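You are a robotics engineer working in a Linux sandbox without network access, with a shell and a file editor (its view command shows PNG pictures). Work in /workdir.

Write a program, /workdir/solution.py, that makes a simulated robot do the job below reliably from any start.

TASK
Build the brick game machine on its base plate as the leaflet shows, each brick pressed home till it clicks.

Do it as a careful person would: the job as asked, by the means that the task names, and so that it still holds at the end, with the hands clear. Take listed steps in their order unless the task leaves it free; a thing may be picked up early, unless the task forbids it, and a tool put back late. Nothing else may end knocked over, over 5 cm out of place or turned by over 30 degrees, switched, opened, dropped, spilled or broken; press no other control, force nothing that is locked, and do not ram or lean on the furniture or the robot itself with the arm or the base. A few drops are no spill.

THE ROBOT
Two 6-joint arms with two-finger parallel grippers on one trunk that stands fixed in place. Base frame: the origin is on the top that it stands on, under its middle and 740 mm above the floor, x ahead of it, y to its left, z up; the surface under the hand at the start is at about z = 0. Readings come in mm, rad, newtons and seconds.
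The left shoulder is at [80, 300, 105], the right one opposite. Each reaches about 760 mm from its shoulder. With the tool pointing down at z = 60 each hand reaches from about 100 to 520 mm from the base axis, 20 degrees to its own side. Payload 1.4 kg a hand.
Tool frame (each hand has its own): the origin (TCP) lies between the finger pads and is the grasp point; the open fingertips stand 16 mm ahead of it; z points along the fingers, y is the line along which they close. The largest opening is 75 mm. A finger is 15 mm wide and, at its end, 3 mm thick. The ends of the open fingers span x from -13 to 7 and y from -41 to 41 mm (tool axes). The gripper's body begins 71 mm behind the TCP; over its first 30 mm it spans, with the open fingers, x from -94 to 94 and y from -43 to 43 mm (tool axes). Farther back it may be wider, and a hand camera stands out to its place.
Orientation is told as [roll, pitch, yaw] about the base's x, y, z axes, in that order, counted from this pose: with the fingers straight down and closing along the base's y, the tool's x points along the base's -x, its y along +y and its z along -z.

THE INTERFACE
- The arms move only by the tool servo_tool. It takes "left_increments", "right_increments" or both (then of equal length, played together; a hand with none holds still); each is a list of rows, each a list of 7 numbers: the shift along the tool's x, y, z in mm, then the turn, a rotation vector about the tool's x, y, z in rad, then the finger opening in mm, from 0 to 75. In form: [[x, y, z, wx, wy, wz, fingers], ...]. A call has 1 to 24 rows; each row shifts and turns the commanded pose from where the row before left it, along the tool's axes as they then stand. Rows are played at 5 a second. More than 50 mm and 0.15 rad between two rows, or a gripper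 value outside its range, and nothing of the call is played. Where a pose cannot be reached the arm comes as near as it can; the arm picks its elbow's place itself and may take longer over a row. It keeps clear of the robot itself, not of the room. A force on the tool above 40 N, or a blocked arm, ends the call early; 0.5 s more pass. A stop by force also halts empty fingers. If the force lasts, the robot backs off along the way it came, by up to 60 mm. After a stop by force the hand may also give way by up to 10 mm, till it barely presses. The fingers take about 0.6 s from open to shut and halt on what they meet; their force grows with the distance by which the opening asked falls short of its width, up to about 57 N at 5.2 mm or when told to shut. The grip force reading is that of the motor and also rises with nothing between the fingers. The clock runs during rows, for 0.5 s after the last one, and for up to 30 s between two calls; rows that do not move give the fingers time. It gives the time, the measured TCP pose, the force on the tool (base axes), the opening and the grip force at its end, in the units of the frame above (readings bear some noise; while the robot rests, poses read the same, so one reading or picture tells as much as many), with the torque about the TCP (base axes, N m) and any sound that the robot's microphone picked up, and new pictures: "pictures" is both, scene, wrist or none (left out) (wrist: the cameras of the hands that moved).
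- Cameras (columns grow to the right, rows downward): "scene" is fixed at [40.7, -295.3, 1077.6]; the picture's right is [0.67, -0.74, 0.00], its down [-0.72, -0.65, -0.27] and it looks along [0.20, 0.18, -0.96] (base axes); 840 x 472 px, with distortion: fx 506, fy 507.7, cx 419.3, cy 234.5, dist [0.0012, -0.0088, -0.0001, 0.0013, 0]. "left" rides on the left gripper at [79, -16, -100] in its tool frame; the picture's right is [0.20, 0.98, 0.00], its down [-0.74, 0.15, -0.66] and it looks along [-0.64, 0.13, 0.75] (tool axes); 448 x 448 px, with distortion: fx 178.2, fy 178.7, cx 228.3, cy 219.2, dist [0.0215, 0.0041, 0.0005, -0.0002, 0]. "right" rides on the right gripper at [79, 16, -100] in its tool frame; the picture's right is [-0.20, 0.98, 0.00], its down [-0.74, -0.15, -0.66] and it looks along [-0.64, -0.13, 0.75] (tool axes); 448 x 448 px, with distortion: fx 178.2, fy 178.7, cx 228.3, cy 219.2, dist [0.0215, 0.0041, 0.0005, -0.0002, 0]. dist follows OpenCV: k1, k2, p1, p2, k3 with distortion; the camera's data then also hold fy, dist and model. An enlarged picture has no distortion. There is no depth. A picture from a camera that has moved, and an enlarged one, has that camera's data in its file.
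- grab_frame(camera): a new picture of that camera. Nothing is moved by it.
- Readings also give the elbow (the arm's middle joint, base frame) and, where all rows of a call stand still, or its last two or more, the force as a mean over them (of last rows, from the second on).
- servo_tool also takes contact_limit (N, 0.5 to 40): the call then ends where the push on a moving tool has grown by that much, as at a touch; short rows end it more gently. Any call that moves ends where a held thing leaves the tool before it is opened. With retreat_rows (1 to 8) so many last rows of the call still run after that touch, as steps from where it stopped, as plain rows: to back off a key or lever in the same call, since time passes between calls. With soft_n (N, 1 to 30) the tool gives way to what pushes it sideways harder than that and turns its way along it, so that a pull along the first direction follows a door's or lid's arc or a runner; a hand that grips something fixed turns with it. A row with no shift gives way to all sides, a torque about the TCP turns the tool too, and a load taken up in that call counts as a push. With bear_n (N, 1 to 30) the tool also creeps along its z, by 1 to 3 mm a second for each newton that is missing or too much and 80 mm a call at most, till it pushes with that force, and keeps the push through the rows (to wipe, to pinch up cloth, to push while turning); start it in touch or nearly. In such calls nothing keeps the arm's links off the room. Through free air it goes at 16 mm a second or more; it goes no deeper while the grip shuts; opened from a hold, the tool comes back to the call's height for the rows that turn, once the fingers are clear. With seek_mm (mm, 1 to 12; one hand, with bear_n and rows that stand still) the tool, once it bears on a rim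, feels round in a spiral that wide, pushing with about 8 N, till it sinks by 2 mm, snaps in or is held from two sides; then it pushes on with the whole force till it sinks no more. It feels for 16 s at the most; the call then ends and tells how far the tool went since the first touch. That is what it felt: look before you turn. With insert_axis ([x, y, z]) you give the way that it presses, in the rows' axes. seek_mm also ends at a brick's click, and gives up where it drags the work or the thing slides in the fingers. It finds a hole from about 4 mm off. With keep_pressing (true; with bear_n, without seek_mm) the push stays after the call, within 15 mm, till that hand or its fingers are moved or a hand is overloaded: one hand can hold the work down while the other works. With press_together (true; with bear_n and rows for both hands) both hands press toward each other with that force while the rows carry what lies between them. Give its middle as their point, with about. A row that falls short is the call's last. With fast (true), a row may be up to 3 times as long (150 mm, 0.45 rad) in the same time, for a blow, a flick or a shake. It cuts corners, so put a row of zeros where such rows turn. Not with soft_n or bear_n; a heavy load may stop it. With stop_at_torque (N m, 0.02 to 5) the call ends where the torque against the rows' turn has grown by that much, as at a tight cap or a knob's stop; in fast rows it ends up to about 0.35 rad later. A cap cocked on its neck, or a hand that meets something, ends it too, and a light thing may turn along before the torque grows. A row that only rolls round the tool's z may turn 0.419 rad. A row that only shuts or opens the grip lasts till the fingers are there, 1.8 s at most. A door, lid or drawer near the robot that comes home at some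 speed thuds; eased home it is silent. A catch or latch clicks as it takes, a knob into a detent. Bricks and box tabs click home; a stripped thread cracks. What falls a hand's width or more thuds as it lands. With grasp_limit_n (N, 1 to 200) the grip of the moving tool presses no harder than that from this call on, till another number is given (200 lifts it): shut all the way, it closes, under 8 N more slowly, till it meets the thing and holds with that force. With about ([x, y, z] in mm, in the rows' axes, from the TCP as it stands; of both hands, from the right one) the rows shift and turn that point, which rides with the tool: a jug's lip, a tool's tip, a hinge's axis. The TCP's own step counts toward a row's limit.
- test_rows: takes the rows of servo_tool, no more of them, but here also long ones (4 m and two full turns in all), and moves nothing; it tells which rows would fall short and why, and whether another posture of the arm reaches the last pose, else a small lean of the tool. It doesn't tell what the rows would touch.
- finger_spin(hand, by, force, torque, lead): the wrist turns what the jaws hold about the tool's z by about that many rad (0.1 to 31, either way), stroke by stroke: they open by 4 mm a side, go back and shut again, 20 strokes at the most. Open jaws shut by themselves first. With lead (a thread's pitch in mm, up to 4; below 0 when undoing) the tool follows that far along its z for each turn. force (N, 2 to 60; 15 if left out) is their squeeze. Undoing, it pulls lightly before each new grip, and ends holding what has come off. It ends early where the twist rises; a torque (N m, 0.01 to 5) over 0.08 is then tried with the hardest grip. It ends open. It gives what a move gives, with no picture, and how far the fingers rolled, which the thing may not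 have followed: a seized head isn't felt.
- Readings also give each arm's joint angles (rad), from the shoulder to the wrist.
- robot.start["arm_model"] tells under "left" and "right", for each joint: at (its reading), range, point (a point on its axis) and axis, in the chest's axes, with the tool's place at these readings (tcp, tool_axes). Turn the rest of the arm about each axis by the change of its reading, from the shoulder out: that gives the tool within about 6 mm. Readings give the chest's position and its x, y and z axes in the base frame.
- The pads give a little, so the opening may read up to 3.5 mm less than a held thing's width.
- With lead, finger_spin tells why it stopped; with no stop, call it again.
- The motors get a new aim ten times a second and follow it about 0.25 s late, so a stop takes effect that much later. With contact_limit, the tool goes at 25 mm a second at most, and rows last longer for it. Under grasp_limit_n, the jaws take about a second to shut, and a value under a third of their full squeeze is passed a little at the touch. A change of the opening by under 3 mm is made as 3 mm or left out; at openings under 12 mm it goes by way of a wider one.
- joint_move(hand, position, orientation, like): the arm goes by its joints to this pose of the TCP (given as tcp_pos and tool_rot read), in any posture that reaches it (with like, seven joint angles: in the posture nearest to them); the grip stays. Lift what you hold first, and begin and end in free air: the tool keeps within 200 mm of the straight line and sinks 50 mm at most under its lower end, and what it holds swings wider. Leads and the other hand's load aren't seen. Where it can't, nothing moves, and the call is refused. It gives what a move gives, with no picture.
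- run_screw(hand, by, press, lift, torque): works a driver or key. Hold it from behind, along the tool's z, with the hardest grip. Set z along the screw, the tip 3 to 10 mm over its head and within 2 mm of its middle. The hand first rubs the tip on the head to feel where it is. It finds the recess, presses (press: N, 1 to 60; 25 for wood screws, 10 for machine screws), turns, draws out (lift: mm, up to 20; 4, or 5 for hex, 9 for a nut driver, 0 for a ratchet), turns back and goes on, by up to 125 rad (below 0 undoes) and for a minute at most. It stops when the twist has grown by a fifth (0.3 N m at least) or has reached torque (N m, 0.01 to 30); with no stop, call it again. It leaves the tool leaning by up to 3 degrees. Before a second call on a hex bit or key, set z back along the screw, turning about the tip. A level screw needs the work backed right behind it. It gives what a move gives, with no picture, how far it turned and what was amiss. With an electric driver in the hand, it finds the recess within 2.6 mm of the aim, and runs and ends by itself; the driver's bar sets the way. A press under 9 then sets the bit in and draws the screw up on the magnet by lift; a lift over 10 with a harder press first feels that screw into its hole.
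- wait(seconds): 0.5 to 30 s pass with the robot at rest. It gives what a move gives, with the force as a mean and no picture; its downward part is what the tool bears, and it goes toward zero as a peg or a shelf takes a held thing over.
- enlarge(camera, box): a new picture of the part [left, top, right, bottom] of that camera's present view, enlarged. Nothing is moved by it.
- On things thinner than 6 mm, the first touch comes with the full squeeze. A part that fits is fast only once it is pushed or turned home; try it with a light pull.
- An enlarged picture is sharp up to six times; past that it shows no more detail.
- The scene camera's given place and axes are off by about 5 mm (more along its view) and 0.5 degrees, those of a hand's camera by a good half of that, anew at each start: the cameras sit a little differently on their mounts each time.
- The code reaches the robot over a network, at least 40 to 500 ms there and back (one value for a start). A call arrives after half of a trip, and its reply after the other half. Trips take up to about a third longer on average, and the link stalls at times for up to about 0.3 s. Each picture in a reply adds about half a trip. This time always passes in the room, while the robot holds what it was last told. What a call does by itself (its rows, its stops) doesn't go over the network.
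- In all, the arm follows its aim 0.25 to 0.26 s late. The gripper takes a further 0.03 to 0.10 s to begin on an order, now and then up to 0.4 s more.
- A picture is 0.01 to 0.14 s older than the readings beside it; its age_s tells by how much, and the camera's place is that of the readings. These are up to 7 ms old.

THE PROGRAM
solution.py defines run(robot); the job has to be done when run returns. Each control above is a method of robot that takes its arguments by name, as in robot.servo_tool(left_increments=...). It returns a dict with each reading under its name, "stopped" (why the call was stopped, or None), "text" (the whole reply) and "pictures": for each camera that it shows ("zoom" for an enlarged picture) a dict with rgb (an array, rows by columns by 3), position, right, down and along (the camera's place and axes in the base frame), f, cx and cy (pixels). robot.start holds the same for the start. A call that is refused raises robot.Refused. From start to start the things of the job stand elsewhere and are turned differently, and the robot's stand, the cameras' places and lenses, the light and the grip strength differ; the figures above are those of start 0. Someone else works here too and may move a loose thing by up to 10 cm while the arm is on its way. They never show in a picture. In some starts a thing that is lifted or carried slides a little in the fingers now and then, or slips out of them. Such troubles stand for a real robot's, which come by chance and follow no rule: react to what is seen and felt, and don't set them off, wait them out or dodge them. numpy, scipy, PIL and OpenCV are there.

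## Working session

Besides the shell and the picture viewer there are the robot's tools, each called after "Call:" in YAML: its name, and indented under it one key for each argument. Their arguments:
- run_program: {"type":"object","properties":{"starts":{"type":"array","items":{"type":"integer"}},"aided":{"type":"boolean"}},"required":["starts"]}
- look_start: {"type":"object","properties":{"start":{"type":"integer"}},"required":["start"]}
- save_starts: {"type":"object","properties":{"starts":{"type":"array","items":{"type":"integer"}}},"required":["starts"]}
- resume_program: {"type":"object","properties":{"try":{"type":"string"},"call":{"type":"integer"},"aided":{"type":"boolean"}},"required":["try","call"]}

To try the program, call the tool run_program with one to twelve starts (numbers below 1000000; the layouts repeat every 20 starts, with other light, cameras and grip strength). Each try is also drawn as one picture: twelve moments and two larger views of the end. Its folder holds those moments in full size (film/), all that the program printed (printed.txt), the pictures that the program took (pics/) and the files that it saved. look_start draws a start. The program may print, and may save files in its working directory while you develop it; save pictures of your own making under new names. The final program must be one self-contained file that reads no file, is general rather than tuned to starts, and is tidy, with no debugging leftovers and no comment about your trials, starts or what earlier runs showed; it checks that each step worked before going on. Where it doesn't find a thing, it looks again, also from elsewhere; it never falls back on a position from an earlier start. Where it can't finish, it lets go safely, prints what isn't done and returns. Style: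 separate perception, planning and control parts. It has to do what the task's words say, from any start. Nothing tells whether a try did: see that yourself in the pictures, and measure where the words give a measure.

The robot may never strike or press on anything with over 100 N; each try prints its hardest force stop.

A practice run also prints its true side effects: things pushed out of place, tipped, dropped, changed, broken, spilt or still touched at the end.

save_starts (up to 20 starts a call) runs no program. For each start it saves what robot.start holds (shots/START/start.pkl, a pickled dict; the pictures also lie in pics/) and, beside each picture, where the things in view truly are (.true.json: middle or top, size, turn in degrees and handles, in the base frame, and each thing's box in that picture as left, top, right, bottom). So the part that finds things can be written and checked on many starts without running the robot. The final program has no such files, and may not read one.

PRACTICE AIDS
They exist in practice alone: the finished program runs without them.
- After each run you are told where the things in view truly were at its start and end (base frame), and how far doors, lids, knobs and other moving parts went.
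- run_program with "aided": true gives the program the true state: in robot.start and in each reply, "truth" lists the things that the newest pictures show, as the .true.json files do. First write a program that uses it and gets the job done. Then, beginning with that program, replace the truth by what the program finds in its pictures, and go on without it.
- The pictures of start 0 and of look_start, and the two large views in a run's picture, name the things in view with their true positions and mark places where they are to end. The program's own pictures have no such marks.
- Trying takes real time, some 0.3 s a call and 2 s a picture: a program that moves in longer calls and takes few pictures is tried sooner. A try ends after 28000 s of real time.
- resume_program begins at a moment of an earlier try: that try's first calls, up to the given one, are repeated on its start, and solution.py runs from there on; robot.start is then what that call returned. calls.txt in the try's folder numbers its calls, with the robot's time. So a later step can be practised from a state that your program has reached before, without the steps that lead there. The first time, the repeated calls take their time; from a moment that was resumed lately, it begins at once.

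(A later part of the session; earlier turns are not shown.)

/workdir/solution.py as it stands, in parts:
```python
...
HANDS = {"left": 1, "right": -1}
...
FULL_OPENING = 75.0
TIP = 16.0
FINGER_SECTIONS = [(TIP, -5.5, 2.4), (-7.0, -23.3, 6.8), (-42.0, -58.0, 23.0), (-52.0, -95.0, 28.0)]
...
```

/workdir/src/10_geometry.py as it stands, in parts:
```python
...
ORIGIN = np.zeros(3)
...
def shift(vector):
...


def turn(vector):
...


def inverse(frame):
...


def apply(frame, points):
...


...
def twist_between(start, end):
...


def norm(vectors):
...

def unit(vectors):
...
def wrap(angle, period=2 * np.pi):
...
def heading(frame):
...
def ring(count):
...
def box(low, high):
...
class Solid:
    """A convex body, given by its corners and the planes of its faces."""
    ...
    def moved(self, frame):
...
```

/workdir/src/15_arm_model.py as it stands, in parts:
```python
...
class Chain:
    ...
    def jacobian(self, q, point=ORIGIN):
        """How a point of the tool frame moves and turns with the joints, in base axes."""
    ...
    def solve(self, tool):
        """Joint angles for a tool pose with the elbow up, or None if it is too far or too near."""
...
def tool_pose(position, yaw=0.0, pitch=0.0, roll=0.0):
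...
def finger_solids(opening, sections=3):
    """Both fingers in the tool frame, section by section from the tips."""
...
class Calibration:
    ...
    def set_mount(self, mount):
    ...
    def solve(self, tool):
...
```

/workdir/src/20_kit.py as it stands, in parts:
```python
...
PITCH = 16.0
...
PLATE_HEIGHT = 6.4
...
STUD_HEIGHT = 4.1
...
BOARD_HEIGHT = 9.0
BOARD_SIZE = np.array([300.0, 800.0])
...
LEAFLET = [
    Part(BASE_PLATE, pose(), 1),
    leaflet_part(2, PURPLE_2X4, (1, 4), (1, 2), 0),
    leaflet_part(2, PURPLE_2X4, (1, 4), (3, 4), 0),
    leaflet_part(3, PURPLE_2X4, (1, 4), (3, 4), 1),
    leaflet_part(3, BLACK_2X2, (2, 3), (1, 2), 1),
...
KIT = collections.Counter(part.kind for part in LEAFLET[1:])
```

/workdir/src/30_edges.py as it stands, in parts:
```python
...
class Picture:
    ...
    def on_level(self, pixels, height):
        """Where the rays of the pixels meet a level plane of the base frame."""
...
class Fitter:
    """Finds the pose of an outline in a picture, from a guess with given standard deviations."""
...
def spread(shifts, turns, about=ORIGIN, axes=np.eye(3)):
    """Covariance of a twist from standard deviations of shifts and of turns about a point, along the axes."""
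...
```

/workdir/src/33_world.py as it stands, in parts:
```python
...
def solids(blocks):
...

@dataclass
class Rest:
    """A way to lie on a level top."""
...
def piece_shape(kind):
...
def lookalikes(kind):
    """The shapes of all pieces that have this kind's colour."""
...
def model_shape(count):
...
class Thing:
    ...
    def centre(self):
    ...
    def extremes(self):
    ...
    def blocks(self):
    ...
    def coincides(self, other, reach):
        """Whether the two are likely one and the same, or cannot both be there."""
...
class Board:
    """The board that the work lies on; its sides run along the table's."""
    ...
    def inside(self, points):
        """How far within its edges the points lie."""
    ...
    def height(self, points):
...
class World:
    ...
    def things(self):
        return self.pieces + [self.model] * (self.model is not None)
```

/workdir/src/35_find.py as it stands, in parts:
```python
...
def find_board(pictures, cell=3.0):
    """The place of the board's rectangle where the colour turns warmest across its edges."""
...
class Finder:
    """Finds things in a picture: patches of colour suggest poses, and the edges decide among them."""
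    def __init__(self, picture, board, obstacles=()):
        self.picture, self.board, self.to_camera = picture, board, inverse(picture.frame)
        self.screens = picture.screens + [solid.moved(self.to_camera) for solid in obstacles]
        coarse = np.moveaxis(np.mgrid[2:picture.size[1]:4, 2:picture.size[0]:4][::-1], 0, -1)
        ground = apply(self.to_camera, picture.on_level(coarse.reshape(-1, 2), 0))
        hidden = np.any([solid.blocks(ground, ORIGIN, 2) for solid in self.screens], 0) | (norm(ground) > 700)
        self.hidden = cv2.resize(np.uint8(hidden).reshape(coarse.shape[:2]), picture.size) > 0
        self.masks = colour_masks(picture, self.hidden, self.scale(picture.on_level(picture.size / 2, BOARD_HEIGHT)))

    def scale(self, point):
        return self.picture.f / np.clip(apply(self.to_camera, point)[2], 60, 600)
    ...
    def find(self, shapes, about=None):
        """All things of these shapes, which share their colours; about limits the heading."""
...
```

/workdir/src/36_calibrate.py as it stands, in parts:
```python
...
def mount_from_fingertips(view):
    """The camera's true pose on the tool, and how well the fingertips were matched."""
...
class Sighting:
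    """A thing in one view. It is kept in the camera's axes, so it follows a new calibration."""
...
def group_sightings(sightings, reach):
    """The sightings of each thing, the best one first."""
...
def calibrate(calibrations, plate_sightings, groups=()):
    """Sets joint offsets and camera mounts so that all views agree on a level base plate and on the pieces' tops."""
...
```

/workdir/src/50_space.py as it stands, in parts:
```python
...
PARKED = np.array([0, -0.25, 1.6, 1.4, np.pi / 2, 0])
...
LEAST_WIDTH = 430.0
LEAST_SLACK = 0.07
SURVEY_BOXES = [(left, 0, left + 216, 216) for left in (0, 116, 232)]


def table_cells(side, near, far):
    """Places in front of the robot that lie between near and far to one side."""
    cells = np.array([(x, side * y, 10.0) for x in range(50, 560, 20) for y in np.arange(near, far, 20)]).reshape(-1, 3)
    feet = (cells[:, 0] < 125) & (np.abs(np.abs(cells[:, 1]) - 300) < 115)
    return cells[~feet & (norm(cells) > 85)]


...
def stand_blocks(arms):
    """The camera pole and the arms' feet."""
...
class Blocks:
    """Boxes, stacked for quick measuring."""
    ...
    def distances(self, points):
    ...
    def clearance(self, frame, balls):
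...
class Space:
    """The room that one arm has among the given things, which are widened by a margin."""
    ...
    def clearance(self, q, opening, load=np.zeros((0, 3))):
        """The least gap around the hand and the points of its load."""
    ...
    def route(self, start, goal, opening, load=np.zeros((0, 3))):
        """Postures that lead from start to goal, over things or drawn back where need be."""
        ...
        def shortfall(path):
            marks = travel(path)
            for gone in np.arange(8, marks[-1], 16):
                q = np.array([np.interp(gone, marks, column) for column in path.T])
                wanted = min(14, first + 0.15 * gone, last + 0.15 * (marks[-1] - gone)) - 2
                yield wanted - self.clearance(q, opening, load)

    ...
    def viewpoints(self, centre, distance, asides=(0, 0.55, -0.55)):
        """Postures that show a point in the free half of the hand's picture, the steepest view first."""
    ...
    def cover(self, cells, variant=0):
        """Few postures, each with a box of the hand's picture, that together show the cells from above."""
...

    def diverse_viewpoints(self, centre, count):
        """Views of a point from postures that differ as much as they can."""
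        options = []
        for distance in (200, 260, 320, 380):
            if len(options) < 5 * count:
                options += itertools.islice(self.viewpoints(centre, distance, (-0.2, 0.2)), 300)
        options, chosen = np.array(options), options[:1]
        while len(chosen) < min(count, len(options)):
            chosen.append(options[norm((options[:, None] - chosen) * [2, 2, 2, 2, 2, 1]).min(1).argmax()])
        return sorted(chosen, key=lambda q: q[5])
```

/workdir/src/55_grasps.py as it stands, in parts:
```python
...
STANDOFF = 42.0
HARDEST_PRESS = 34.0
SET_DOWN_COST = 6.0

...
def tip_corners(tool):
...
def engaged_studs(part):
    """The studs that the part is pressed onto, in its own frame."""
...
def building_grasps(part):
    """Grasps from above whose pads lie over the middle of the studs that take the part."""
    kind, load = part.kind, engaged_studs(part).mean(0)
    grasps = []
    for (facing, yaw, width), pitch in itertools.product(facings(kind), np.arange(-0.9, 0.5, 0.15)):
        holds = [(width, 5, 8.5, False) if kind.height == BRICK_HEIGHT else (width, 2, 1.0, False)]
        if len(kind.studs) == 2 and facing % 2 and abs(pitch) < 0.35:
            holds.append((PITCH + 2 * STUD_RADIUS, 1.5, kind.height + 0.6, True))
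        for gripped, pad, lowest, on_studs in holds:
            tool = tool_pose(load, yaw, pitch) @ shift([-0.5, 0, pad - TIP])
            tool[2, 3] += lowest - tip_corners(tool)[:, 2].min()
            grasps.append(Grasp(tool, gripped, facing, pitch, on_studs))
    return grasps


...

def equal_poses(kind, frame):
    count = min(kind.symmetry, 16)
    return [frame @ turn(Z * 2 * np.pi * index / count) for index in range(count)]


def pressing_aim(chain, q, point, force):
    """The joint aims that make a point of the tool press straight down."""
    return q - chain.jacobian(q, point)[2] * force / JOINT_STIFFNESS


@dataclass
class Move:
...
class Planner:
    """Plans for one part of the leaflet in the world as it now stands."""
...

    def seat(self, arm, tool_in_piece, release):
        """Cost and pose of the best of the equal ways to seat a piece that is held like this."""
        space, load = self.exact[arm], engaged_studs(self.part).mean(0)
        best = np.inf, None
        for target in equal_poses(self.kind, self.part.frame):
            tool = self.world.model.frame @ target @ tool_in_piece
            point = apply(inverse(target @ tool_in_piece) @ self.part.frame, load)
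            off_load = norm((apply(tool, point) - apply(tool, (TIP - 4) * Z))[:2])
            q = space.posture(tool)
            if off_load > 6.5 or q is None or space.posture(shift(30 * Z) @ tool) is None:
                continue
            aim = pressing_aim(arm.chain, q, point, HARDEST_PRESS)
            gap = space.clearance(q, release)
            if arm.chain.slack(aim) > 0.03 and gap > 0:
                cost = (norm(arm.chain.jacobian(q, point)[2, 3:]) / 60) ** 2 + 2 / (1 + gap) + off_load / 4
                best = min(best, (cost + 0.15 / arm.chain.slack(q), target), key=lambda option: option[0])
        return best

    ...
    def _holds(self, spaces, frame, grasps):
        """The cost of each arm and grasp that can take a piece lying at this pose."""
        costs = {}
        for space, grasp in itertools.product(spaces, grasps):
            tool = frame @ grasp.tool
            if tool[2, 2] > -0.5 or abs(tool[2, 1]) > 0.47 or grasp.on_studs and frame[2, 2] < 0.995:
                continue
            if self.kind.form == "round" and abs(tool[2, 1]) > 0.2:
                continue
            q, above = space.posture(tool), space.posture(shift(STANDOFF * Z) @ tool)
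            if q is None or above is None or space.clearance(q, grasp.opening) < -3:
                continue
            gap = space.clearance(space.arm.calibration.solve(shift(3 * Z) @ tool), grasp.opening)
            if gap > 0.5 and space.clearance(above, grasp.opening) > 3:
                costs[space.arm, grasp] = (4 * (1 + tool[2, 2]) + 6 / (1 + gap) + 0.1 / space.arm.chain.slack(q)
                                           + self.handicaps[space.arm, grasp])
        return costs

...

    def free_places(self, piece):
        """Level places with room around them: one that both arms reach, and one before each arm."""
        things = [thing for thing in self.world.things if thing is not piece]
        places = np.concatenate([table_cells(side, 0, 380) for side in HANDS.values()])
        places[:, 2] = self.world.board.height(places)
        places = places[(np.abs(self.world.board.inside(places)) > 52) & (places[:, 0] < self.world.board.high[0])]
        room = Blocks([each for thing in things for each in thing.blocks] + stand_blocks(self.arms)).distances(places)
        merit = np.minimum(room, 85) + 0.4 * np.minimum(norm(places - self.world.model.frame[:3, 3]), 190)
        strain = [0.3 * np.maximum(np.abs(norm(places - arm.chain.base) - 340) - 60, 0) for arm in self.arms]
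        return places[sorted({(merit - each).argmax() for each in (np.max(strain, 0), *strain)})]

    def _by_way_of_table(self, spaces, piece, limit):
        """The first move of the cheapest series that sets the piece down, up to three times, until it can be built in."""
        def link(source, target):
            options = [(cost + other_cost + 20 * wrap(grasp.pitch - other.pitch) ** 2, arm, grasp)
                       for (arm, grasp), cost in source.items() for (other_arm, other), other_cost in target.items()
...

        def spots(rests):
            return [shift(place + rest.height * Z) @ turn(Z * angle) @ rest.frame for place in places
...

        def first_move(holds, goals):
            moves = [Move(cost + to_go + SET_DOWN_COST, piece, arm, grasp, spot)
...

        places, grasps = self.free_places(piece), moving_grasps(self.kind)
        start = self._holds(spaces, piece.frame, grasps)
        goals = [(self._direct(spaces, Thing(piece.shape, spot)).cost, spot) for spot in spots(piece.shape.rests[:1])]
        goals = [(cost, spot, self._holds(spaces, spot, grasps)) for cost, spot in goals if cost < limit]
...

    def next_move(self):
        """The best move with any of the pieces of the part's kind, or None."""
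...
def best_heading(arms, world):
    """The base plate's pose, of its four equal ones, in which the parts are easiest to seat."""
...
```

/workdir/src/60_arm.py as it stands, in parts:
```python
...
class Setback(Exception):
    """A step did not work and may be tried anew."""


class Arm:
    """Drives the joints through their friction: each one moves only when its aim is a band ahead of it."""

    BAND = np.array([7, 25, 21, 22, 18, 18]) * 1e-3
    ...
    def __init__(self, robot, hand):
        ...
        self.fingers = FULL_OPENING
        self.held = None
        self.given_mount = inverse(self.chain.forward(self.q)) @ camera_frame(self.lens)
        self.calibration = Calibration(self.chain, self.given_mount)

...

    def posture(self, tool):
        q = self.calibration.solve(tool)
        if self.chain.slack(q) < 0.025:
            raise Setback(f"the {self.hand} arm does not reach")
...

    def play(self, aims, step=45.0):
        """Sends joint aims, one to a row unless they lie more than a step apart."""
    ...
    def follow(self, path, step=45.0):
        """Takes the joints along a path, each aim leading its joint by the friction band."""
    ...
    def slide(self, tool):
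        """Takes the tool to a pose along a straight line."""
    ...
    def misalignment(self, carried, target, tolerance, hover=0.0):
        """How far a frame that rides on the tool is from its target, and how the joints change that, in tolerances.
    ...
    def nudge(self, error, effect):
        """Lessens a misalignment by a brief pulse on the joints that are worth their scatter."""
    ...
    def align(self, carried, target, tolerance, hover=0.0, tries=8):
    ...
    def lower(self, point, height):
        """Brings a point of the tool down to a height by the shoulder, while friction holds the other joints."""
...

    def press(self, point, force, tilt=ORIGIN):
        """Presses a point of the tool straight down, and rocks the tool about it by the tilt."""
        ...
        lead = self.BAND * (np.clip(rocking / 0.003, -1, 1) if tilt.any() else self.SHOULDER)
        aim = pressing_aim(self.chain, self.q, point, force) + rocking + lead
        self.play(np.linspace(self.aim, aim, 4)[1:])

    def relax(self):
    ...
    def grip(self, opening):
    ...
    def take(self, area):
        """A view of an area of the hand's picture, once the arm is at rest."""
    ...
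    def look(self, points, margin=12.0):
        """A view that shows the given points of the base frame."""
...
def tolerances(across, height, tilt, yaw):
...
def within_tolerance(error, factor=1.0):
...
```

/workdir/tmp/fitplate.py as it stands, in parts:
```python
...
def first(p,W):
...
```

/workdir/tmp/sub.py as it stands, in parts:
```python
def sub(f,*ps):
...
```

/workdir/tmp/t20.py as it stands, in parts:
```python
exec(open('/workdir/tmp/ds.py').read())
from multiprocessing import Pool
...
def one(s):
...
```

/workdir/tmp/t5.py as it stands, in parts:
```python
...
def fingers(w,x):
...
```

```bash
cd /workdir
cat > src/37_track.py <<'EOF'


# =============================================================================
# Perception: keeping track of things
# =============================================================================

SURE = 0.7


def pieces_in(view, board, obstacles, kinds=KIT):
    """The loose pieces in a view that have the colour of one of the kinds."""
    finder = Finder(view.picture(), board, obstacles)
    one_of_each_colour = {kind.colour: kind for kind in kinds}.values()
    return [thing for kind in one_of_each_colour for thing in finder.find(lookalikes(kind))]


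def equal_poses(kind, frame):
    count = min(kind.symmetry, 16)
    return [frame @ turn(Z * 2 * np.pi * index / count) for index in range(count)]


def nearest_equal(kind, frame, like):
    """The pose that looks the same as the given one and is turned most like the other."""
    angle = heading(inverse(frame) @ like)
    return frame @ turn(Z * (angle - wrap(angle, 2 * np.pi / kind.symmetry) * (kind.form != "round")))


def refit(picture, thing, covariance, in_front=()):
    """The thing as the picture shows it near its last pose; other things may screen it."""
    to_camera = inverse(picture.frame)
    screens = picture.screens + [Solid(other.extremes).moved(to_camera) for other in in_front]
    fit = Fitter(picture, thing.shape.outline, screens).fit(to_camera @ thing.frame, covariance)
    frame = picture.frame @ fit.frame
    return Thing(thing.shape, nearest_equal(thing.kind, frame, thing.frame), fit.score)
EOF
cat > src/65_station.py <<'EOF'


# =============================================================================
# Control: taking the arms about the table and looking around
# =============================================================================

class Station:
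    """Both arms and what they know of the table. One arm works while the other is parked."""

    def __init__(self, robot):
        self.arms = [Arm(robot, hand) for hand in HANDS]
        self.world = World()
        self.scans = itertools.count()

    def space(self, arm, without=None):
        return Space(arm, self.arms, self.world, [thing for thing in self.world.things if thing is not without])

    def obstacles(self, with_model=True):
        return solids(stand_blocks(self.arms) + (self.world.model.blocks if with_model else []))

    def working_arm_first(self):
        return sorted(self.arms, key=lambda arm: -norm(arm.q - PARKED))

    def _go(self, arm, q):
        load = arm.held.extremes if arm.held else np.zeros((0, 3))
        arm.follow(self.space(arm).route(arm.q, q, max(arm.opening, arm.fingers), load))

    def park(self, arm):
        if np.abs(arm.q - PARKED).max() > 0.08:
            self._go(arm, PARKED)

    def travel(self, arm, q):
        for other in self.arms:
            if other is not arm:
                self.park(other)
        self._go(arm, q)

    def measure_mount(self, arm):
        """Finds how the camera sits on the hand, against backgrounds until one shows the fingertips well."""
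        results = []
        for x, y in ((330, 260), (300, 190), (380, 200), (270, 280)):
            self.travel(arm, arm.posture(tool_pose([x, arm.side * y, 110])))
            tips = np.concatenate([solid.corners for solid in finger_solids(FULL_OPENING, 1)])
            results.append(mount_from_fingertips(arm.look(apply(arm.tool, tips), 20)))
            if results[-1][1] > 0.5:
                break
        arm.calibration.set_mount(max(results, key=lambda result: result[1])[0])

    def scan(self, near, far):
        """Views of the table between near and far to each arm's side; no far means past the board's end."""
        views, board = [], self.world.board
        for arm in self.working_arm_first():
            cells = table_cells(arm.side, near, far or max(arm.side * board.low[1], arm.side * board.high[1]) + 70)
            arm.fingers = FULL_OPENING
            for q, area in self.space(arm).cover(cells, next(self.scans)) if len(cells) else ():
                self.travel(arm, q)
                views.append(arm.take(area))
        return views

    def overviews(self, centre, radius, arms=None):
        """Views of the surroundings of a point, one after the other and each from elsewhere."""
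        around = centre + ring(8) * radius
        for arm in arms or sorted(self.arms, key=lambda arm: norm(arm.chain.base - centre)):
            for q in self.space(arm).diverse_viewpoints(centre, 3, (240, 300, 380)):
                if not arm.held:
                    arm.fingers = FULL_OPENING
                self.travel(arm, q)
                yield arm.look(around)

    def _plate_sightings(self, plate):
        sightings = []
        for arm in self.working_arm_first():
            for q in sorted(self.space(arm).diverse_viewpoints(plate.centre, 6, (200, 260, 320, 380)), key=lambda q: q[5]):
                self.travel(arm, q)
                view = arm.look(plate.extremes, 25)
                found = Finder(view.picture(), None, self.obstacles(False)).find([plate.shape])
                sightings += [Sighting(view, thing) for thing in found if thing.score > SURE]
        return sightings

    def _piece_sightings(self, views, least_score, kinds=KIT):
        obstacles = self.obstacles()
        return group_sightings([Sighting(view, thing) for view in views
                                for thing in pieces_in(view, self.world.board, obstacles, kinds)
                                if thing.score > least_score], 35)

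    def survey(self):
        """Calibrates arms and cameras, and finds base plate, board and pieces."""
        world, calibrations = self.world, [arm.calibration for arm in self.arms]
        for arm in self.arms:
            self.measure_mount(arm)
        views = self.scan(-100, 390)
        plates = [thing for view in views
                  for thing in Finder(view.picture(), None, self.obstacles(False)).find([model_shape(1)])]
        for plate in sorted(plates, key=lambda thing: -thing.score)[:3]:
            sightings = self._plate_sightings(plate)
            if len(sightings) >= 5:
                break
        else:
            raise Setback("the base plate was not found")
        world.model = Thing(model_shape(1), calibrate(calibrations, sightings))
        world.board = find_board(view.picture() for view in views)
        views += self.scan(400, None)
        world.model.frame = calibrate(calibrations, sightings, self._piece_sightings(views, 0.65))
        world.board = find_board(view.picture() for view in views)
        world.pieces = [group[0].thing for group in self._piece_sightings(views, SURE - 0.02)]

    def look_around(self, centre, kind, arms=None):
        """Takes stock of the pieces near a point, from more sides as long as none of the kind shows."""
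        for view in self.overviews(centre, 130, arms):
            found = [group[0].thing for group in self._piece_sightings([view], SURE - 0.02)]
            self.world.renew(found)
            if any(thing.kind is kind and norm(thing.centre - centre) < 130 for thing in found):
                return

    def search_table(self, kind):
        """Looks over the whole table for a piece of this kind, then more closely at whatever may be one."""
        likely = [group[0].thing for group in self._piece_sightings(self.scan(-100, None), 0.4, [kind])]
        self.world.renew([thing for thing in likely if thing.score > SURE])
        for thing in sorted(likely, key=lambda thing: thing.kind.look != kind.look)[:6]:
            if not any(piece.kind is kind for piece in self.world.pieces):
                self.look_around(thing.centre, kind)

    def find_model(self, arms=None):
        """Finds the model anew, as it may have been moved."""
        model = self.world.model
        for view in self.overviews(model.centre, 150, arms):
            held = [Solid(apply(arm.tool, arm.held.extremes)) for arm in self.arms if arm.held]
            finder = Finder(view.picture(), self.world.board, self.obstacles(False) + held)
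            best = max(finder.find([model.shape], heading(model.frame)), key=lambda thing: thing.score, default=None)
            if best and best.score > 0.62:
                model.frame = best.frame
                return
        raise Setback("the model was not found")
EOF
cat > src/70_handling.py <<'EOF'


# =============================================================================
# Control: taking a piece and setting it down
# =============================================================================

GOOD_FIT = 0.5


def confirm_piece(station, arm, piece):
    """Measures the piece from above. If it is not as planned for, the surroundings are looked at anew."""
    view = arm.look(piece.extremes, 28)
    found = [thing for thing in pieces_in(view, station.world.board, station.obstacles(), [piece.kind])
             if thing.score > 0.6 and norm(thing.centre - piece.centre) < 40]
    seen = min(found, key=lambda thing: norm(thing.centre - piece.centre), default=None)
    if seen and seen.kind is piece.kind:
        frame = nearest_equal(piece.kind, seen.frame, piece.frame)
        if norm(seen.centre - piece.centre) < 18 and norm(twist_between(piece.frame, frame)[3:]) < 0.2:
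            piece.frame = frame
            return
    station.world.pieces.remove(piece)
    if seen:
        station.world.renew([seen])
    else:
        station.look_around(piece.centre, piece.kind)
    raise Setback(f"the {piece.kind.name} does not lie as it was seen before")


def close_in(arm, piece, grasp):
    """Brings the open fingers around the piece."""
    tool = piece.frame @ grasp.tool
    upward = unit(Z - tool[2, 1] * tool[:3, 1])
    above = shift(upward * (piece.extremes[:, 2].max() - tip_corners(tool)[:, 2].min() + 3)) @ tool
    tips = shift(TIP * Z)
    arm.fingers = grasp.opening
    arm.slide(above)
    arm.align(tips, above @ tips, tolerances(1.5 if grasp.on_studs else 2.5, 4, 0.03, 0.03))
    if not grasp.on_studs:
        arm.slide(shift(2 * Z) @ tool)
    thin = piece.kind.height == PLATE_HEIGHT
    tolerance = tolerances(0.6, 1.5, 0.012, 0.015) if grasp.on_studs else tolerances(1.2, 0.7 if thin else 1.3, 0.012, 0.025)
    hover = 2.5 * grasp.on_studs
    for _ in range(4):
        seen = refit(arm.look(piece.extremes).picture(), piece, spread(2, 0.015, piece.shape.centre))
        if seen.score < GOOD_FIT - 0.1:
            raise Setback(f"the {piece.kind.name} was lost from sight")
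        piece.frame = seen.frame
        if within_tolerance(arm.misalignment(tips, piece.frame @ grasp.tool @ tips, tolerance, hover)[0], 1.3):
            break
        arm.align(tips, piece.frame @ grasp.tool @ tips, tolerance, hover, 5)
    if grasp.on_studs:
        arm.lower(TIP * Z, apply(piece.frame @ grasp.tool, TIP * Z)[2] - 1.0)


def check_hold(arm, picture, width):
    """Measures how the piece sits in the fingers."""
    if arm.opening < width - 3:
        raise Setback(f"the {arm.held.kind.name} is not in the fingers")
    piece, axes = Thing(arm.held.shape, arm.tool @ arm.held.frame), arm.held.frame[:3, :3].T
    pads = apply(inverse(arm.held.frame), (TIP - 3) * Z)
    seen = refit(picture, piece, spread([1, 0.5, 0.7], [0.01, 0.03, 0.02], pads, axes))
    if seen.score < max(arm.held.score - 0.08, GOOD_FIT):
        slid = refit(picture, piece, spread([4, 1, 4], [0.04, 0.2, 0.06], pads, axes))
        seen = max(seen, slid, key=lambda thing: thing.score)
    if seen.score < GOOD_FIT - 0.1:
        raise Setback(f"the {piece.kind.name} sits askew in the fingers")
    arm.held = Thing(seen.shape, inverse(arm.tool) @ seen.frame, seen.score)
    return seen


def pick_up(station, move):
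    arm, piece, grasp = move.arm, move.piece, move.grasp
    above = arm.posture(shift(STANDOFF * Z) @ piece.frame @ grasp.tool)
    arm.fingers = FULL_OPENING if station.space(arm).clearance(above, FULL_OPENING) > 12 else grasp.opening
    station.travel(arm, above)
    confirm_piece(station, arm, piece)
    close_in(arm, piece, grasp)
    arm.grip(0)
    if abs(arm.opening + 1 - grasp.width) > 2:
        raise Setback(f"the fingers closed to {arm.opening:.0f} mm on the {piece.kind.name}")
    in_hand = inverse(arm.tool) @ piece.frame
    closing = inverse(grasp.tool)[1, :3]
    squared = turn(np.cross(in_hand[:3, :3] @ closing, Y)) @ in_hand
    arm.held = Thing(piece.shape, shift(-Y * apply(squared, piece.kind.centre)[1]) @ squared, 0.8)
    arm.held_width = grasp.width
    station.world.pieces.remove(piece)
    arm.slide(shift(STANDOFF * Z) @ arm.tool)
    check_hold(arm, arm.look(apply(arm.tool, arm.held.extremes)).picture(), grasp.width)


def rise(arm, height):
    """Lifts the tool straight up, as far as the arm reaches."""
    for share in (1, 0.7, 0.45, 0.25):
        tool = shift(share * height * Z) @ arm.tool
        if arm.chain.slack(arm.calibration.solve(tool)) > 0.035:
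            return arm.slide(tool)


def set_down(station, arm, spots):
    """Lays the held piece on the first of the spots that the arm can serve, and looks how it came to lie."""
    shape, opening = arm.held.shape, min(arm.opening + 12, FULL_OPENING)
    tool = station.space(arm).release_pose(arm.held, opening, spots)
    if tool is None:
        raise Setback(f"there is no place to set the {shape.kind.name} down")
    station.travel(arm, arm.posture(shift(30 * Z) @ tool))
    arm.slide(shift(3 * Z) @ tool)
    arm.lower(arm.held.centre, apply(tool, arm.held.centre)[2] - 1.5)
    arm.relax()
    piece, arm.held = Thing(shape, arm.tool @ arm.held.frame), None
    station.world.pieces.append(piece)
    arm.grip(opening)
    rise(arm, STANDOFF)
    arm.grip(FULL_OPENING)
    found = pieces_in(arm.look(piece.extremes, 28), station.world.board, station.obstacles(), [shape.kind])
    found = [thing for thing in found if thing.score > 0.6 and thing.kind is shape.kind and thing.coincides(piece, 30)]
    station.world.pieces.remove(piece)
    station.world.renew(found)
    if not found:
        station.look_around(piece.centre, shape.kind)
EOF
cat > src/75_seating.py <<'EOF'


# =============================================================================
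# Control: pressing a piece home
# =============================================================================

class Seating:
    """Brings the held piece over its studs by sight, sets it on them and presses till it clicks."""

    HOVER = 2.2
    TRIAL_OFFSETS = [(0, 0), (0.6, 0), (-0.6, 0), (0, 0.5), (0, -0.5), (1.1, 0), (-1.1, 0)]

    def __init__(self, station, arm, part, target, release):
        self.station, self.arm, self.part, self.target, self.release = station, arm, part, target, release
        self.model = station.world.model
        self.studs = apply(part.frame, engaged_studs(part))
        reach = part.kind.half[0]
        self.tolerance = tolerances(0.4, 1.1, 0.45 / max(reach, 25), 0.1 if part.kind.form == "round" else 0.3 / reach)

    @property
    def seat(self):
        return self.model.frame @ self.target

    @property
    def miss(self):
        """The twist from the seat to the piece."""
        return twist_between(self.seat, self.arm.tool @ self.arm.held.frame)

    def observe(self, reach=22.0, doubt=1.0):
        """Measures piece and model in one picture that shows so much around the seat."""
        arm, kind = self.arm, self.part.kind
        near_seat = apply(self.target, box([*-kind.half - reach, -reach], [*kind.half + reach, 0]))
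        near_seat = np.clip(near_seat, self.model.shape.extremes.min(0), self.model.shape.extremes.max(0))
        picture = arm.look(np.r_[apply(arm.tool, arm.held.extremes), apply(self.model.frame, near_seat)], 4 * doubt).picture()
        piece = check_hold(arm, picture, arm.held_width)
        seen = refit(picture, self.model, spread(doubt * 1.5, doubt * np.array([0.005, 0.005, 0.012]), self.target[:3, 3]), [piece])
        if seen.score < GOOD_FIT and doubt < 3:
            return self.observe(60, 3.5)
        if seen.score < GOOD_FIT:
            raise ModelMoved("the model is not where it was")
        self.model.frame, self.model.score = seen.frame, seen.score

    def approach(self):
        """Comes down a little away from the pieces that stand beside the seat."""
        arm, aside = self.arm, 5.0 * away_from_neighbours(self.part, self.model.shape.parts)

        def waiting(height):
            return self.model.frame @ shift(aside + height * Z) @ self.target

        self.station.travel(arm, arm.posture(waiting(30) @ inverse(arm.held.frame)))
        self.observe(100, 3.5)
        if aside.any():
            arm.align(arm.held.frame, waiting(30), tolerances(2, 5, 0.03, 0.03))
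        arm.slide(waiting(STUD_HEIGHT + self.HOVER + 2) @ inverse(arm.held.frame))

    def hover(self, offset):
        arm = self.arm
        for _ in range(25):
            self.observe()
            landing = shift(offset + STUD_HEIGHT * Z) @ self.seat
            error, effect = arm.misalignment(arm.held.frame, landing, self.tolerance, self.HOVER)
            if within_tolerance(error) or self.engaged():
                return
            arm.nudge(error, effect)
        raise Setback(f"the {self.part.kind.name} could not be brought over its studs")

    def engaged(self):
        return self.miss[2] < STUD_HEIGHT - 0.85 and norm(self.miss[:2]) < 1.2

    def home(self):
        return self.miss[2] < 1.4 and norm(self.miss[:2]) < 1.5

    def push(self):
        """Presses harder step by step while the studs go in; tells whether the piece clicked."""
        arm = self.arm
        point = apply(inverse(arm.tool) @ self.model.frame, self.studs.mean(0))
        usual = 6 + 2.6 * len(self.studs)
        for force in [5, *np.arange(usual % 6 + 6, HARDEST_PRESS, 6), HARDEST_PRESS]:
            heard = len(arm.sounds)
            arm.press(point, force)
            if force < usual - 7 and not arm.sounds[heard:]:
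                continue
            self.observe()
            if self.home() and "click" in arm.sounds[heard:]:
                return True
            if "pop" in arm.sounds[heard:] or force > usual + (13 if self.engaged() else 1) or norm(arm.force) > 34:
                break
        return False

    def run(self):
        """Leaves the piece on its studs with the hand above it; tells whether it clicked."""
        arm = self.arm
        self.approach()
        offsets = [(unit(arm.tool[:3, :2].T * [1, 1, 0]).T @ offset) for offset in self.TRIAL_OFFSETS]
        for _ in range(14):
            self.hover(offsets[0])
            arm.lower(arm.held.frame[:3, 3], self.seat[2, 3] + STUD_HEIGHT - 1.2)
            self.observe()
            if self.engaged() or norm((self.seat[:3, :3] @ self.miss[:3] - offsets[0])[:2]) < 0.65:
                clicked = self.push()
                arm.relax()
                if self.home() or self.engaged():
                    arm.held = None
                    arm.grip(self.release)
                    rise(arm, 30)
                    return clicked
                offsets.append(offsets.pop(0))
            arm.raise_by_shoulder(arm.held.frame[:3, 3], self.HOVER + 1)
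        raise Setback(f"the {self.part.kind.name} does not go onto its studs")


def press_with_fingertips(station, part):
    """Presses on a part of the model over the studs that bear it; tells whether it clicked."""
    model, studs = station.world.model, engaged_studs(part)
    spots = [studs.mean(0)] + [studs[studs[:, 0] * way > 0].mean(0) for way in (-1, 1) if len(studs) > 2]
    for spot in spots:
        top = apply(part.frame, spot + (part.kind.height + STUD_HEIGHT) * Z)
        options = [(arm, station.space(arm).fingertip_pose(apply(model.frame, top), heading(model.frame @ part.frame)))
                   for arm in station.working_arm_first()]
        arm, tool = next(((arm, tool) for arm, tool in options if tool is not None), (None, None))
        if arm is None:
            continue
        tool, tip = inverse(model.frame) @ tool, shift(apply(inverse(tool) @ model.frame, top))
        arm.fingers = 0
        station.travel(arm, arm.posture(model.frame @ shift(12 * Z) @ tool))
        arm.grip(30)
        seen = refit(arm.look(model.extremes).picture(), model, spread(4, [0.015, 0.015, 0.04], top))
        if seen.score < GOOD_FIT:
            raise ModelMoved("the model is not where it was")
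        model.frame = seen.frame
        arm.grip(0)
        arm.align(tip, model.frame @ tool @ tip, tolerances(1.0, 2.5, 0.06, 0.06), 4.0)
        arm.lower(tip[:3, 3], apply(model.frame, top)[2] - 1.2)
        heard = len(arm.sounds)
        for force in np.arange(4, min(14 + 3.5 * len(studs), HARDEST_PRESS + 1), 5):
            if not arm.sounds[heard:] and norm(arm.force) < 34:
                arm.press(tip[:3, 3], force)
        arm.relax()
        rise(arm, 20)
        if "click" in arm.sounds[heard:]:
            return True
    return False
EOF
cat > src/80_job.py <<'EOF'


# =============================================================================
# The job
# =============================================================================

class Job:
    """Works through the leaflet, part by part."""

    TRIES = 16

    def __init__(self, robot):
        self.station = Station(robot)
        self.arms, self.world = self.station.arms, self.station.world
        self.troubles = Setback, robot.Refused
        self.not_clicked = []

    @property
    def built(self):
        return len(self.world.model.shape.parts) if self.world.model else 1

    def persist(self, step, *arguments):
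        """Repeats a step until it tells that it is done, tidying up after each setback."""
        for _ in range(self.TRIES):
            try:
                if step(*arguments):
                    return
            except self.troubles as trouble:
                print(f"Setback: {trouble}")
                self.recover(isinstance(trouble, ModelMoved))
        raise Setback("too many tries have failed")

    def recover(self, model_moved=False):
        """Gets the hands empty and into free air."""
        for _ in range(3):
            try:
                for arm in self.station.working_arm_first():
                    self.free_hand(arm)
                if model_moved:
                    self.station.find_model()
                return
            except self.troubles as trouble:
                print(f"Setback: {trouble}")

    def free_hand(self, arm):
        if arm.held and arm.opening > 5:
            arm.relax()
            rise(arm, 30)
            set_down(self.station, arm, spots_as_held(self.arms, self.world, arm))
            return
        lost, arm.held = arm.held, None
        if self.station.space(arm).clearance(arm.q, arm.opening) < 12:
            arm.relax()
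            arm.grip(min(arm.opening + 5, FULL_OPENING))
            rise(arm, 30)
        if lost:
            self.station.look_around(np.r_[apply(arm.tool, lost.centre)[:2], BOARD_HEIGHT], lost.kind)

    def prepare(self):
        self.station.survey()
        self.world.model.frame = best_heading(self.arms, self.world)
        return True

    def advance(self, part, handicaps):
        """Moves a piece on its way to this place of the model; tells whether it is there."""
        move = Planner(self.arms, self.world, part, handicaps).next_move()
        if move is None:
            self.station.search_table(part.kind)
            return False
        arm = move.arm
        handicaps[arm, move.grasp.facing] += 1
        pick_up(self.station, move)
        if move.spot is not None:
            set_down(self.station, arm, [move.spot, *spots_as_held(self.arms, self.world, arm)])
            return False
        _, target = Planner(self.arms, self.world, part, handicaps).seat(arm, inverse(arm.held.frame), move.grasp.release, True)
        if target is None:
            raise Setback(f"the {part.kind.name} cannot be seated as it is held")
        if not Seating(self.station, arm, part, target, move.grasp.release).run():
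            self.not_clicked.append(part)
        self.world.model.shape = model_shape(self.built + 1)
        return True

    def press_home(self, part):
        if press_with_fingertips(self.station, part):
            self.not_clicked.remove(part)
        return True

    def build(self):
        self.persist(self.prepare)
        for part in LEAFLET[1:]:
            self.persist(self.advance, part, collections.Counter())
            if part in self.not_clicked:
                self.persist(self.press_home, part)
            print(f"Step {part.step}: the {part.kind.name} is on")

    def finish(self):
        self.recover()
        for arm in self.arms:
            self.station.park(arm)

    def report(self):
        for part in self.not_clicked:
            print(f"Not done: no click was heard from the {part.kind.name} of step {part.step}")
        for part in LEAFLET[self.built:]:
            print(f"Not done: the {part.kind.name} of step {part.step} is not built in")


def run(robot):
    job = Job(robot)
    for stage in (job.build, job.finish):
        try:
            stage()
        except job.troubles as trouble:
            print(f"Giving up: {trouble}")
    job.report()
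EOF
python3 - <<'EOF'
import sys;sys.path.append('/workdir/tmp')
from sub import sub
sub('/workdir/src/60_arm.py','''    """A step did not work and may be tried anew."""
''','''    """A step did not work and may be tried anew."""


class ModelMoved(Setback):
    """The model has to be found again first."""
''','self.held = None\n','self.held, self.held_width = None, 0.0\n',
'''    def press(self''','''    def raise_by_shoulder(self, point, height):
        lift = height / self.chain.jacobian(self.q, point)[2, 1]
        self.push[1] = -1
        self.play(self.q + np.outer([lift - 1.25 * self.BAND[1]] * 2 + [lift], self.SHOULDER))

    def press(self''',
'''        aim = pressing_aim(self.chain, self.q, point, force) + rocking + lead''','''        aim = pressing_aim(self.chain, self.q, point, force - 1.5 * (1 - self.SHOULDER)) + rocking + lead''')
sub('/workdir/src/33_world.py','''        return self.pieces + [self.model] * (self.model is not None)
''','''        return self.pieces + [self.model] * (self.model is not None)

    def renew(self, pieces):
        """Newly seen pieces take the place of those known there."""
        self.pieces = [old for old in self.pieces if not any(new.coincides(old, 35) for new in pieces)] + pieces
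''')
sub('/workdir/src/35_find.py',('''        self.screens = picture.screens + [solid''','''        self.hidden ='''),'''        coarse = np.moveaxis(np.mgrid[2:picture.size[1]:4, 2:picture.size[0]:4][::-1], 0, -1)
        ground = apply(self.to_camera, picture.on_level(coarse.reshape(-1, 2), 0))
        screens = picture.screens + [solid.moved(self.to_camera) for solid in obstacles]
        shadows = [solid.blocks(ground, ORIGIN, 2) for solid in screens]
        self.screens = [solid for solid, shadow in zip(screens, shadows) if shadow.any()]
        hidden = np.any(shadows, 0) | (norm(ground) > 700)
''')
sub('/workdir/src/50_space.py',('    def diverse_viewpoints',''),'''    def diverse_viewpoints(self, centre, count, distances):
        """Views of a point from postures that differ as much as they can, the steepest view first."""
        options = []
        for distance in distances:
            if len(options) < 5 * count:
                options += itertools.islice(self.viewpoints(centre, distance, (-0.2, 0.2)), 50 * count)
        options, chosen = np.array(options), options[:1]
        while len(chosen) < min(count, len(options)):
            chosen.append(options[norm((options[:, None] - chosen) * [2, 2, 2, 2, 2, 1]).min(1).argmax()])
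        return chosen

    def release_pose(self, held, opening, spots):
        """The tool's pose that lays the held piece on the first spot it can, tipped as little as need be."""
        for spot, tip in itertools.product(spots, sorted(np.arange(-0.4, 0.41, 0.1), key=abs)):
            tool = spot @ inverse(held.frame) @ shift(held.centre) @ turn(tip * Y) @ shift(-held.centre)
            tool[2, 3] += apply(spot, held.shape.extremes)[:, 2].min() - apply(tool, held.extremes)[:, 2].min()
            q = self.posture(tool, 0.05)
            if q is not None and self.posture(shift(30 * Z) @ tool, 0.05) is not None and self.clearance(q, opening) > -2:
                return tool
        return None

    def fingertip_pose(self, point, along):
        """The tool's pose to press down on a point of a row of studs with the shut fingers, or None."""
        options = []
        for yaw, pitch, roll in itertools.product(np.arange(4) * np.pi / 2, np.arange(-0.8, 0.65, 0.2), (0, -0.4, 0.4)):
            tool = tool_pose(ORIGIN, along + yaw, pitch, roll)
            tip = np.array([np.clip(-30 * pitch, FINGER_SECTIONS[0][1], 6.5), 0, TIP])
            tool[:3, 3] = point - apply(tool, tip)
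            q, above = self.posture(tool), self.posture(shift(20 * Z) @ tool)
            if q is None or above is None or self.arm.chain.slack(pressing_aim(self.arm.chain, q, tip, HARDEST_PRESS)) < 0.03:
                continue
            if self.clearance(self.arm.calibration.solve(shift(4 * Z) @ tool), 0) > 2:
                options.append((norm(self.arm.chain.jacobian(q, tip)[2, 3:]) + 60 * (yaw % np.pi > 1) + 50 * abs(pitch), tool))
        return min(options, key=lambda option: option[0], default=(0, None))[1]
''',
'''    def posture(self, tool):
        q = self.arm.calibration.solve(tool)
        return q if self.arm.chain.slack(q) >= LEAST_SLACK else None''','''    def posture(self, tool, slack=LEAST_SLACK):
        q = self.arm.calibration.solve(tool)
        return q if self.arm.chain.slack(q) >= slack else None''',
'min(14, first','min(22, first','LEAST_SLACK = 0.07\n','LEAST_SLACK = 0.07\nHARDEST_PRESS = 34.0\n',
'def table_cells','''def pressing_aim(chain, q, point, force):
    """The joint aims that make a point of the tool press straight down."""
    return q - chain.jacobian(q, point)[2] * force / JOINT_STIFFNESS


def table_cells''')
sub('/workdir/src/55_grasps.py','HARDEST_PRESS = 34.0\n','',('def equal_poses','@dataclass\nclass Move'),'''def away_from_neighbours(part, others):
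    """The level way, in the model's axes, that leads from the part away from those beside it."""
    def blocked(way):
        points = apply(part.frame, part.kind.studs * (X + Y) + PLATE_HEIGHT / 4 * Z) + way * PITCH * 0.6
        return any((other.kind.solid.distance(apply(inverse(other.frame), points)) < 0).any() for other in others)

    return sum((-way for way in (X, Y, -X, -Y) if blocked(way)), ORIGIN)


def free_places(arms, world, without=None):
    """Level places with room around them: one that both arms reach, and one before each arm."""
    things = [thing for thing in world.things if thing is not without]
    places = np.concatenate([table_cells(side, 0, 380) for side in HANDS.values()])
    places[:, 2] = world.board.height(places)
    places = places[(np.abs(world.board.inside(places)) > 52) & (places[:, 0] < world.board.high[0])]
    room = Blocks([each for thing in things for each in thing.blocks] + stand_blocks(arms)).distances(places)
    merit = np.minimum(room, 85) + 0.4 * np.minimum(norm(places - world.model.frame[:3, 3]), 190) - 1000 * (room < 45)
    strain = [0.3 * np.maximum(np.abs(norm(places - arm.chain.base) - 340) - 60, 0) for arm in arms]
    return places[sorted({(merit - each).argmax() for each in (np.max(strain, 0), *strain)})]


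def spots_at(places, rests):
    return [shift(place + rest.height * Z) @ turn(Z * angle) @ rest.frame
            for rest in rests for place in places for angle in np.arange(12) * np.pi / 6]


def spots_as_held(arms, world, arm):
    """Where the piece in this arm's hand could be laid, the least change of posture first."""
    def change(spot):
        q = arm.calibration.solve(spot @ inverse(arm.held.frame))
        return np.inf if q is None else norm(q - arm.q) + 3 * (1 - spot[2, 2])

    return sorted(spots_at(free_places(arms, world), arm.held.shape.all_rests), key=change)


''',('    def free_places(self','    def _by_way_of_table'),'',
('        def spots(rests)','        def first_move'),'',
'self.free_places(piece)','free_places(self.arms, self.world, piece)','in spots(piece','in spots_at(places, piece',
'self.handicaps[space.arm, grasp]','self.handicaps[space.arm, grasp.facing]',
'''def seat(self, arm, tool_in_piece, release):
        """Cost and pose of the best of the equal ways to seat a piece that is held like this."""''','''def seat(self, arm, tool_in_piece, release, lenient=False):
        """Cost and pose of the best of the equal ways to seat a piece that is held like this."""
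        slack = LEAST_SLACK - 0.03 * lenient''',
'''q = space.posture(tool)
            if off_load > 6.5 or q is None or space.posture(shift(30 * Z) @ tool) is None:''','''q = space.posture(tool, slack)
            if off_load > 6.5 or q is None or space.posture(shift(30 * Z) @ tool, slack) is None:''',
'arm.chain.slack(aim) > 0.03 and gap > 0:','arm.chain.slack(aim) > slack - 0.04 and gap > -0.9 * lenient:',
'(width, 2, 1.0, False)','(width, 2, 1.5, False)')
EOF
cat > tmp/xlib.py <<'EOF'

import pickle,time,traceback,builtins
np.set_printoptions(precision=2,suppress=True,linewidth=220)
LOGF=open('dev.txt','w');REC=dict(pulses=[],views=[],fits=[]);NOW=dict(t=0,call=0,pic=0)
def log(*a): builtins.print(f"[{NOW['t']:.0f} c{NOW['call']} v{len(REC['views'])-1}]",*a,file=LOGF,flush=True)
def print(*a):
    log('PRINT',*a)
    if not str(a[0]).startswith(('Step','Not done: the')): builtins.print(f"{NOW['t']:.0f}",*a)
class Spy:
    def __init__(s,r): s.r=r;s.start=r.start;s.Refused=r.Refused
    def __getattr__(s,n):
        def f(**k):
            if NOW['t']>LIMIT: raise KeyboardInterrupt
            x=getattr(s.r,n)(**k);NOW['call']+=1;NOW['t']=x.get('t',NOW['t'])
            if x.get('heard'): log('HEARD',x['heard'])
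            if x.get('stopped'): log('STOPPED',x['stopped'],[l for l in x['text'].split('\n') if not l.startswith(('left','right','chest','t:'))])
            return x
        return f
def wrapm(owner,name):
    def deco(w):
        old=getattr(owner,name) if owner else globals()[name]
        def f(*a,**k): return w(old,*a,**k)
        setattr(owner,name,f) if owner else globals().__setitem__(name,f)
    return deco
DEG=np.array([1,1,1,57.3,57.3,57.3])
def desc(t): return f"{t.kind.name} {t.centre.round()} y{np.degrees(heading(t.frame)):.0f} t{np.degrees(np.arccos(np.clip(t.frame[2,2],-1,1))):.0f} s{t.score:.2f}"
@wrapm(Arm,'take')
def _(o,a,area):
    v=o(a,area);d=dict(v.data);d['rgb']=cv2.imencode('.jpg',d['rgb'],[cv2.IMWRITE_JPEG_QUALITY,97,cv2.IMWRITE_JPEG_SAMPLING_FACTOR,cv2.IMWRITE_JPEG_SAMPLING_FACTOR_444])[1]
    w=JOB[0].world
    REC['views'].append(dict(data=d,hand=a.hand,q=v.q,camera=v.camera,mount=a.calibration.mount,opening=v.opening,board=w.board and w.board.low,model=w.model and (w.model.frame.copy(),len(w.model.shape.parts))));return v
@wrapm(Arm,'nudge')
def _(o,a,e,J):
    q=a.q.copy();K=a.breakaway.copy();aims=[];p=a.play
    a.play=lambda A,*r:(aims.append(np.array(A)),p(A,*r))
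    try:o(a,e,J)
    finally:del a.play
    REC['pulses'].append((a.hand,q,aims[0]-q,a.q-q,K,e))
@wrapm(None,'refit')
def _(o,p,t,c,f=()):
    r=o(p,t,c,f);REC['fits'].append((len(REC['views'])-1,t.kind.name,len(t.shape.parts),t.frame.copy(),c,r.frame.copy(),r.score,[x.extremes for x in f]));return r
@wrapm(None,'pieces_in')
def _(o,v,*a):
    r=o(v,*a)
    if JOB[0].world.pieces:log('  found',[desc(t) for t in r if t.score>.4])
    return r
@wrapm(None,'mount_from_fingertips')
def _(o,v):
    r=o(v);log('mount',round(r[1],2));return r
@wrapm(Job,'prepare')
def _(o,j):
    r=o(j);log('board',j.world.board.low,'offsets',[a.calibration.offsets*1e3 for a in j.arms])
    for t in j.world.things:log('  ',desc(t))
    return r
@wrapm(None,'pick_up')
def _(o,s,m):
    log(f'PICK #{len(s.world.model.shape.parts)}',desc(m.piece),m.arm.hand,f'cost {m.cost:.1f} facing {m.grasp.facing} pitch {m.grasp.pitch:.2f} studs {m.grasp.on_studs}',None if m.spot is None else m.spot[:3,3].round());snap()
    o(s,m);log('  held',m.arm.opening,f'{m.arm.held.score:.2f}',twist_between(inverse(m.grasp.tool),m.arm.held.frame)*DEG)
@wrapm(None,'close_in')
def _(o,a,p,g):
    n=len(REC['pulses']);o(a,p,g);log('  grasp err',twist_between(p.frame@g.tool,a.tool)*DEG,'pulses',len(REC['pulses'])-n,f"s{REC['fits'][-1][6]:.2f}")
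@wrapm(Seating,'observe')
def _(o,s,*a):
    o(s,*a);log('    ',traceback.extract_stack()[-3].name[:5],'miss',s.miss*DEG,f'{s.arm.held.score:.2f} {s.model.score:.2f}','F',s.arm.force,'W',s.seat[:3,3].round(1),(s.model.frame[2,:2]*57).round(1))
@wrapm(Seating,'run')
def _(o,s):
    r=o(s);log('SEATED',s.part.kind.name,'click',r);return r
@wrapm(None,'press_with_fingertips')
def _(o,s,p):
    r=o(s,p);log('FINGERTIP',p.kind.name,r);return r
for _n in ('look_around','search_table','find_model'):
    @wrapm(Station,_n)
    def _(o,*a,_n=_n):
        log(_n);return o(*a)
JOB=[];SNAPS={}
@wrapm(Job,'__init__')
def _(o,j,r): o(j,r);JOB.append(j)
def snap():
    j=JOB[0];w=j.world
    SNAPS[NOW['call']]=pickle.loads(pickle.dumps(dict(arms=[dict(aim=a.aim,push=a.push,breakaway=a.breakaway,fingers=a.fingers,given_mount=a.given_mount,mount=a.calibration.mount,offsets=a.calibration.offsets,q=a.q) for a in j.arms],board=w.board.low,model=(w.model.frame,j.built),pieces=[(p.kind.name,p.frame) for p in w.pieces])))
def restore(j,S):
    for a,d in zip(j.arms,S['arms']):
        d=dict(d);a.calibration.mount=d.pop('mount');a.calibration.offsets=d.pop('offsets');a.__dict__.update(d)
    w=j.world;w.board=Board(S['board'],S['board']+BOARD_SIZE);w.model=Thing(model_shape(S['model'][1]),S['model'][0]);K={k.name:k for k in KIT}
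    w.pieces=[Thing(piece_shape(K[n]),f,.8) for n,f in S['pieces']]
@wrapm(None,'run')
def _(o,robot):
    try: o(Spy(robot))
    except KeyboardInterrupt: print('LIMIT')
    except Exception: print(traceback.format_exc()[-900:])
    finally:
        builtins.print('built',JOB[0].built,'t',round(NOW['t']),'cpu',round(time.process_time()));REC['snaps']=SNAPS;REC['start']=robot.start;pickle.dump(REC,open('rec.pkl','wb'))
EOF
echo "LIMIT=520" > tmp/x.py; sh mk.sh; python3 -c "
exec(open('/workdir/tmp/dev.py').read())
for i,p in enumerate(LEAFLET[1:],1): print(i,p.kind.name,away_from_neighbours(p,LEAFLET[:i]),len(engaged_studs(p)))"; python3 tmp/t20.py 2 8
```

```text
1 purple 2x4 brick [0. 0. 0.] 8
2 purple 2x4 brick [0. 1. 0.] 8
3 purple 2x4 brick [0. 0. 0.] 8
4 black 2x2 brick [ 0. -1.  0.] 4
5 purple 1x2 brick [-1. -1.  0.] 2
6 purple 1x2 brick [ 1. -1.  0.] 2
7 purple 2x4 brick [0. 0. 0.] 8
8 purple 2x4 brick [1. 0. 0.] 8
9 teal sloped brick [0. 0. 0.] 8
10 purple 1x4 brick [0. 1. 0.] 4
11 black 2x4 plate [ 0. -1.  0.] 4
12 white 1x2 plate [0. 0. 0.] 2
13 red round brick [0. 0. 0.] 1
14 teal 2x4 brick [0. 0. 0.] 8
15 yellow 2x4 brick [0. 0. 0.] 4
16 purple 1x4 brick [0. 1. 0.] 4
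17 purple 2x4 plate [0. 0. 0.] 8
2 y2 6s r2 l4 r2 r2 r5 r5 l3 l5 r5 r3 r3 r5 r2 r2 r7 10s
8 y-34 6s r2 r3 l4 r2 r5 r5 l3 l10 r4 L>r3 r4 r5 r2 r2 r2 14s
```

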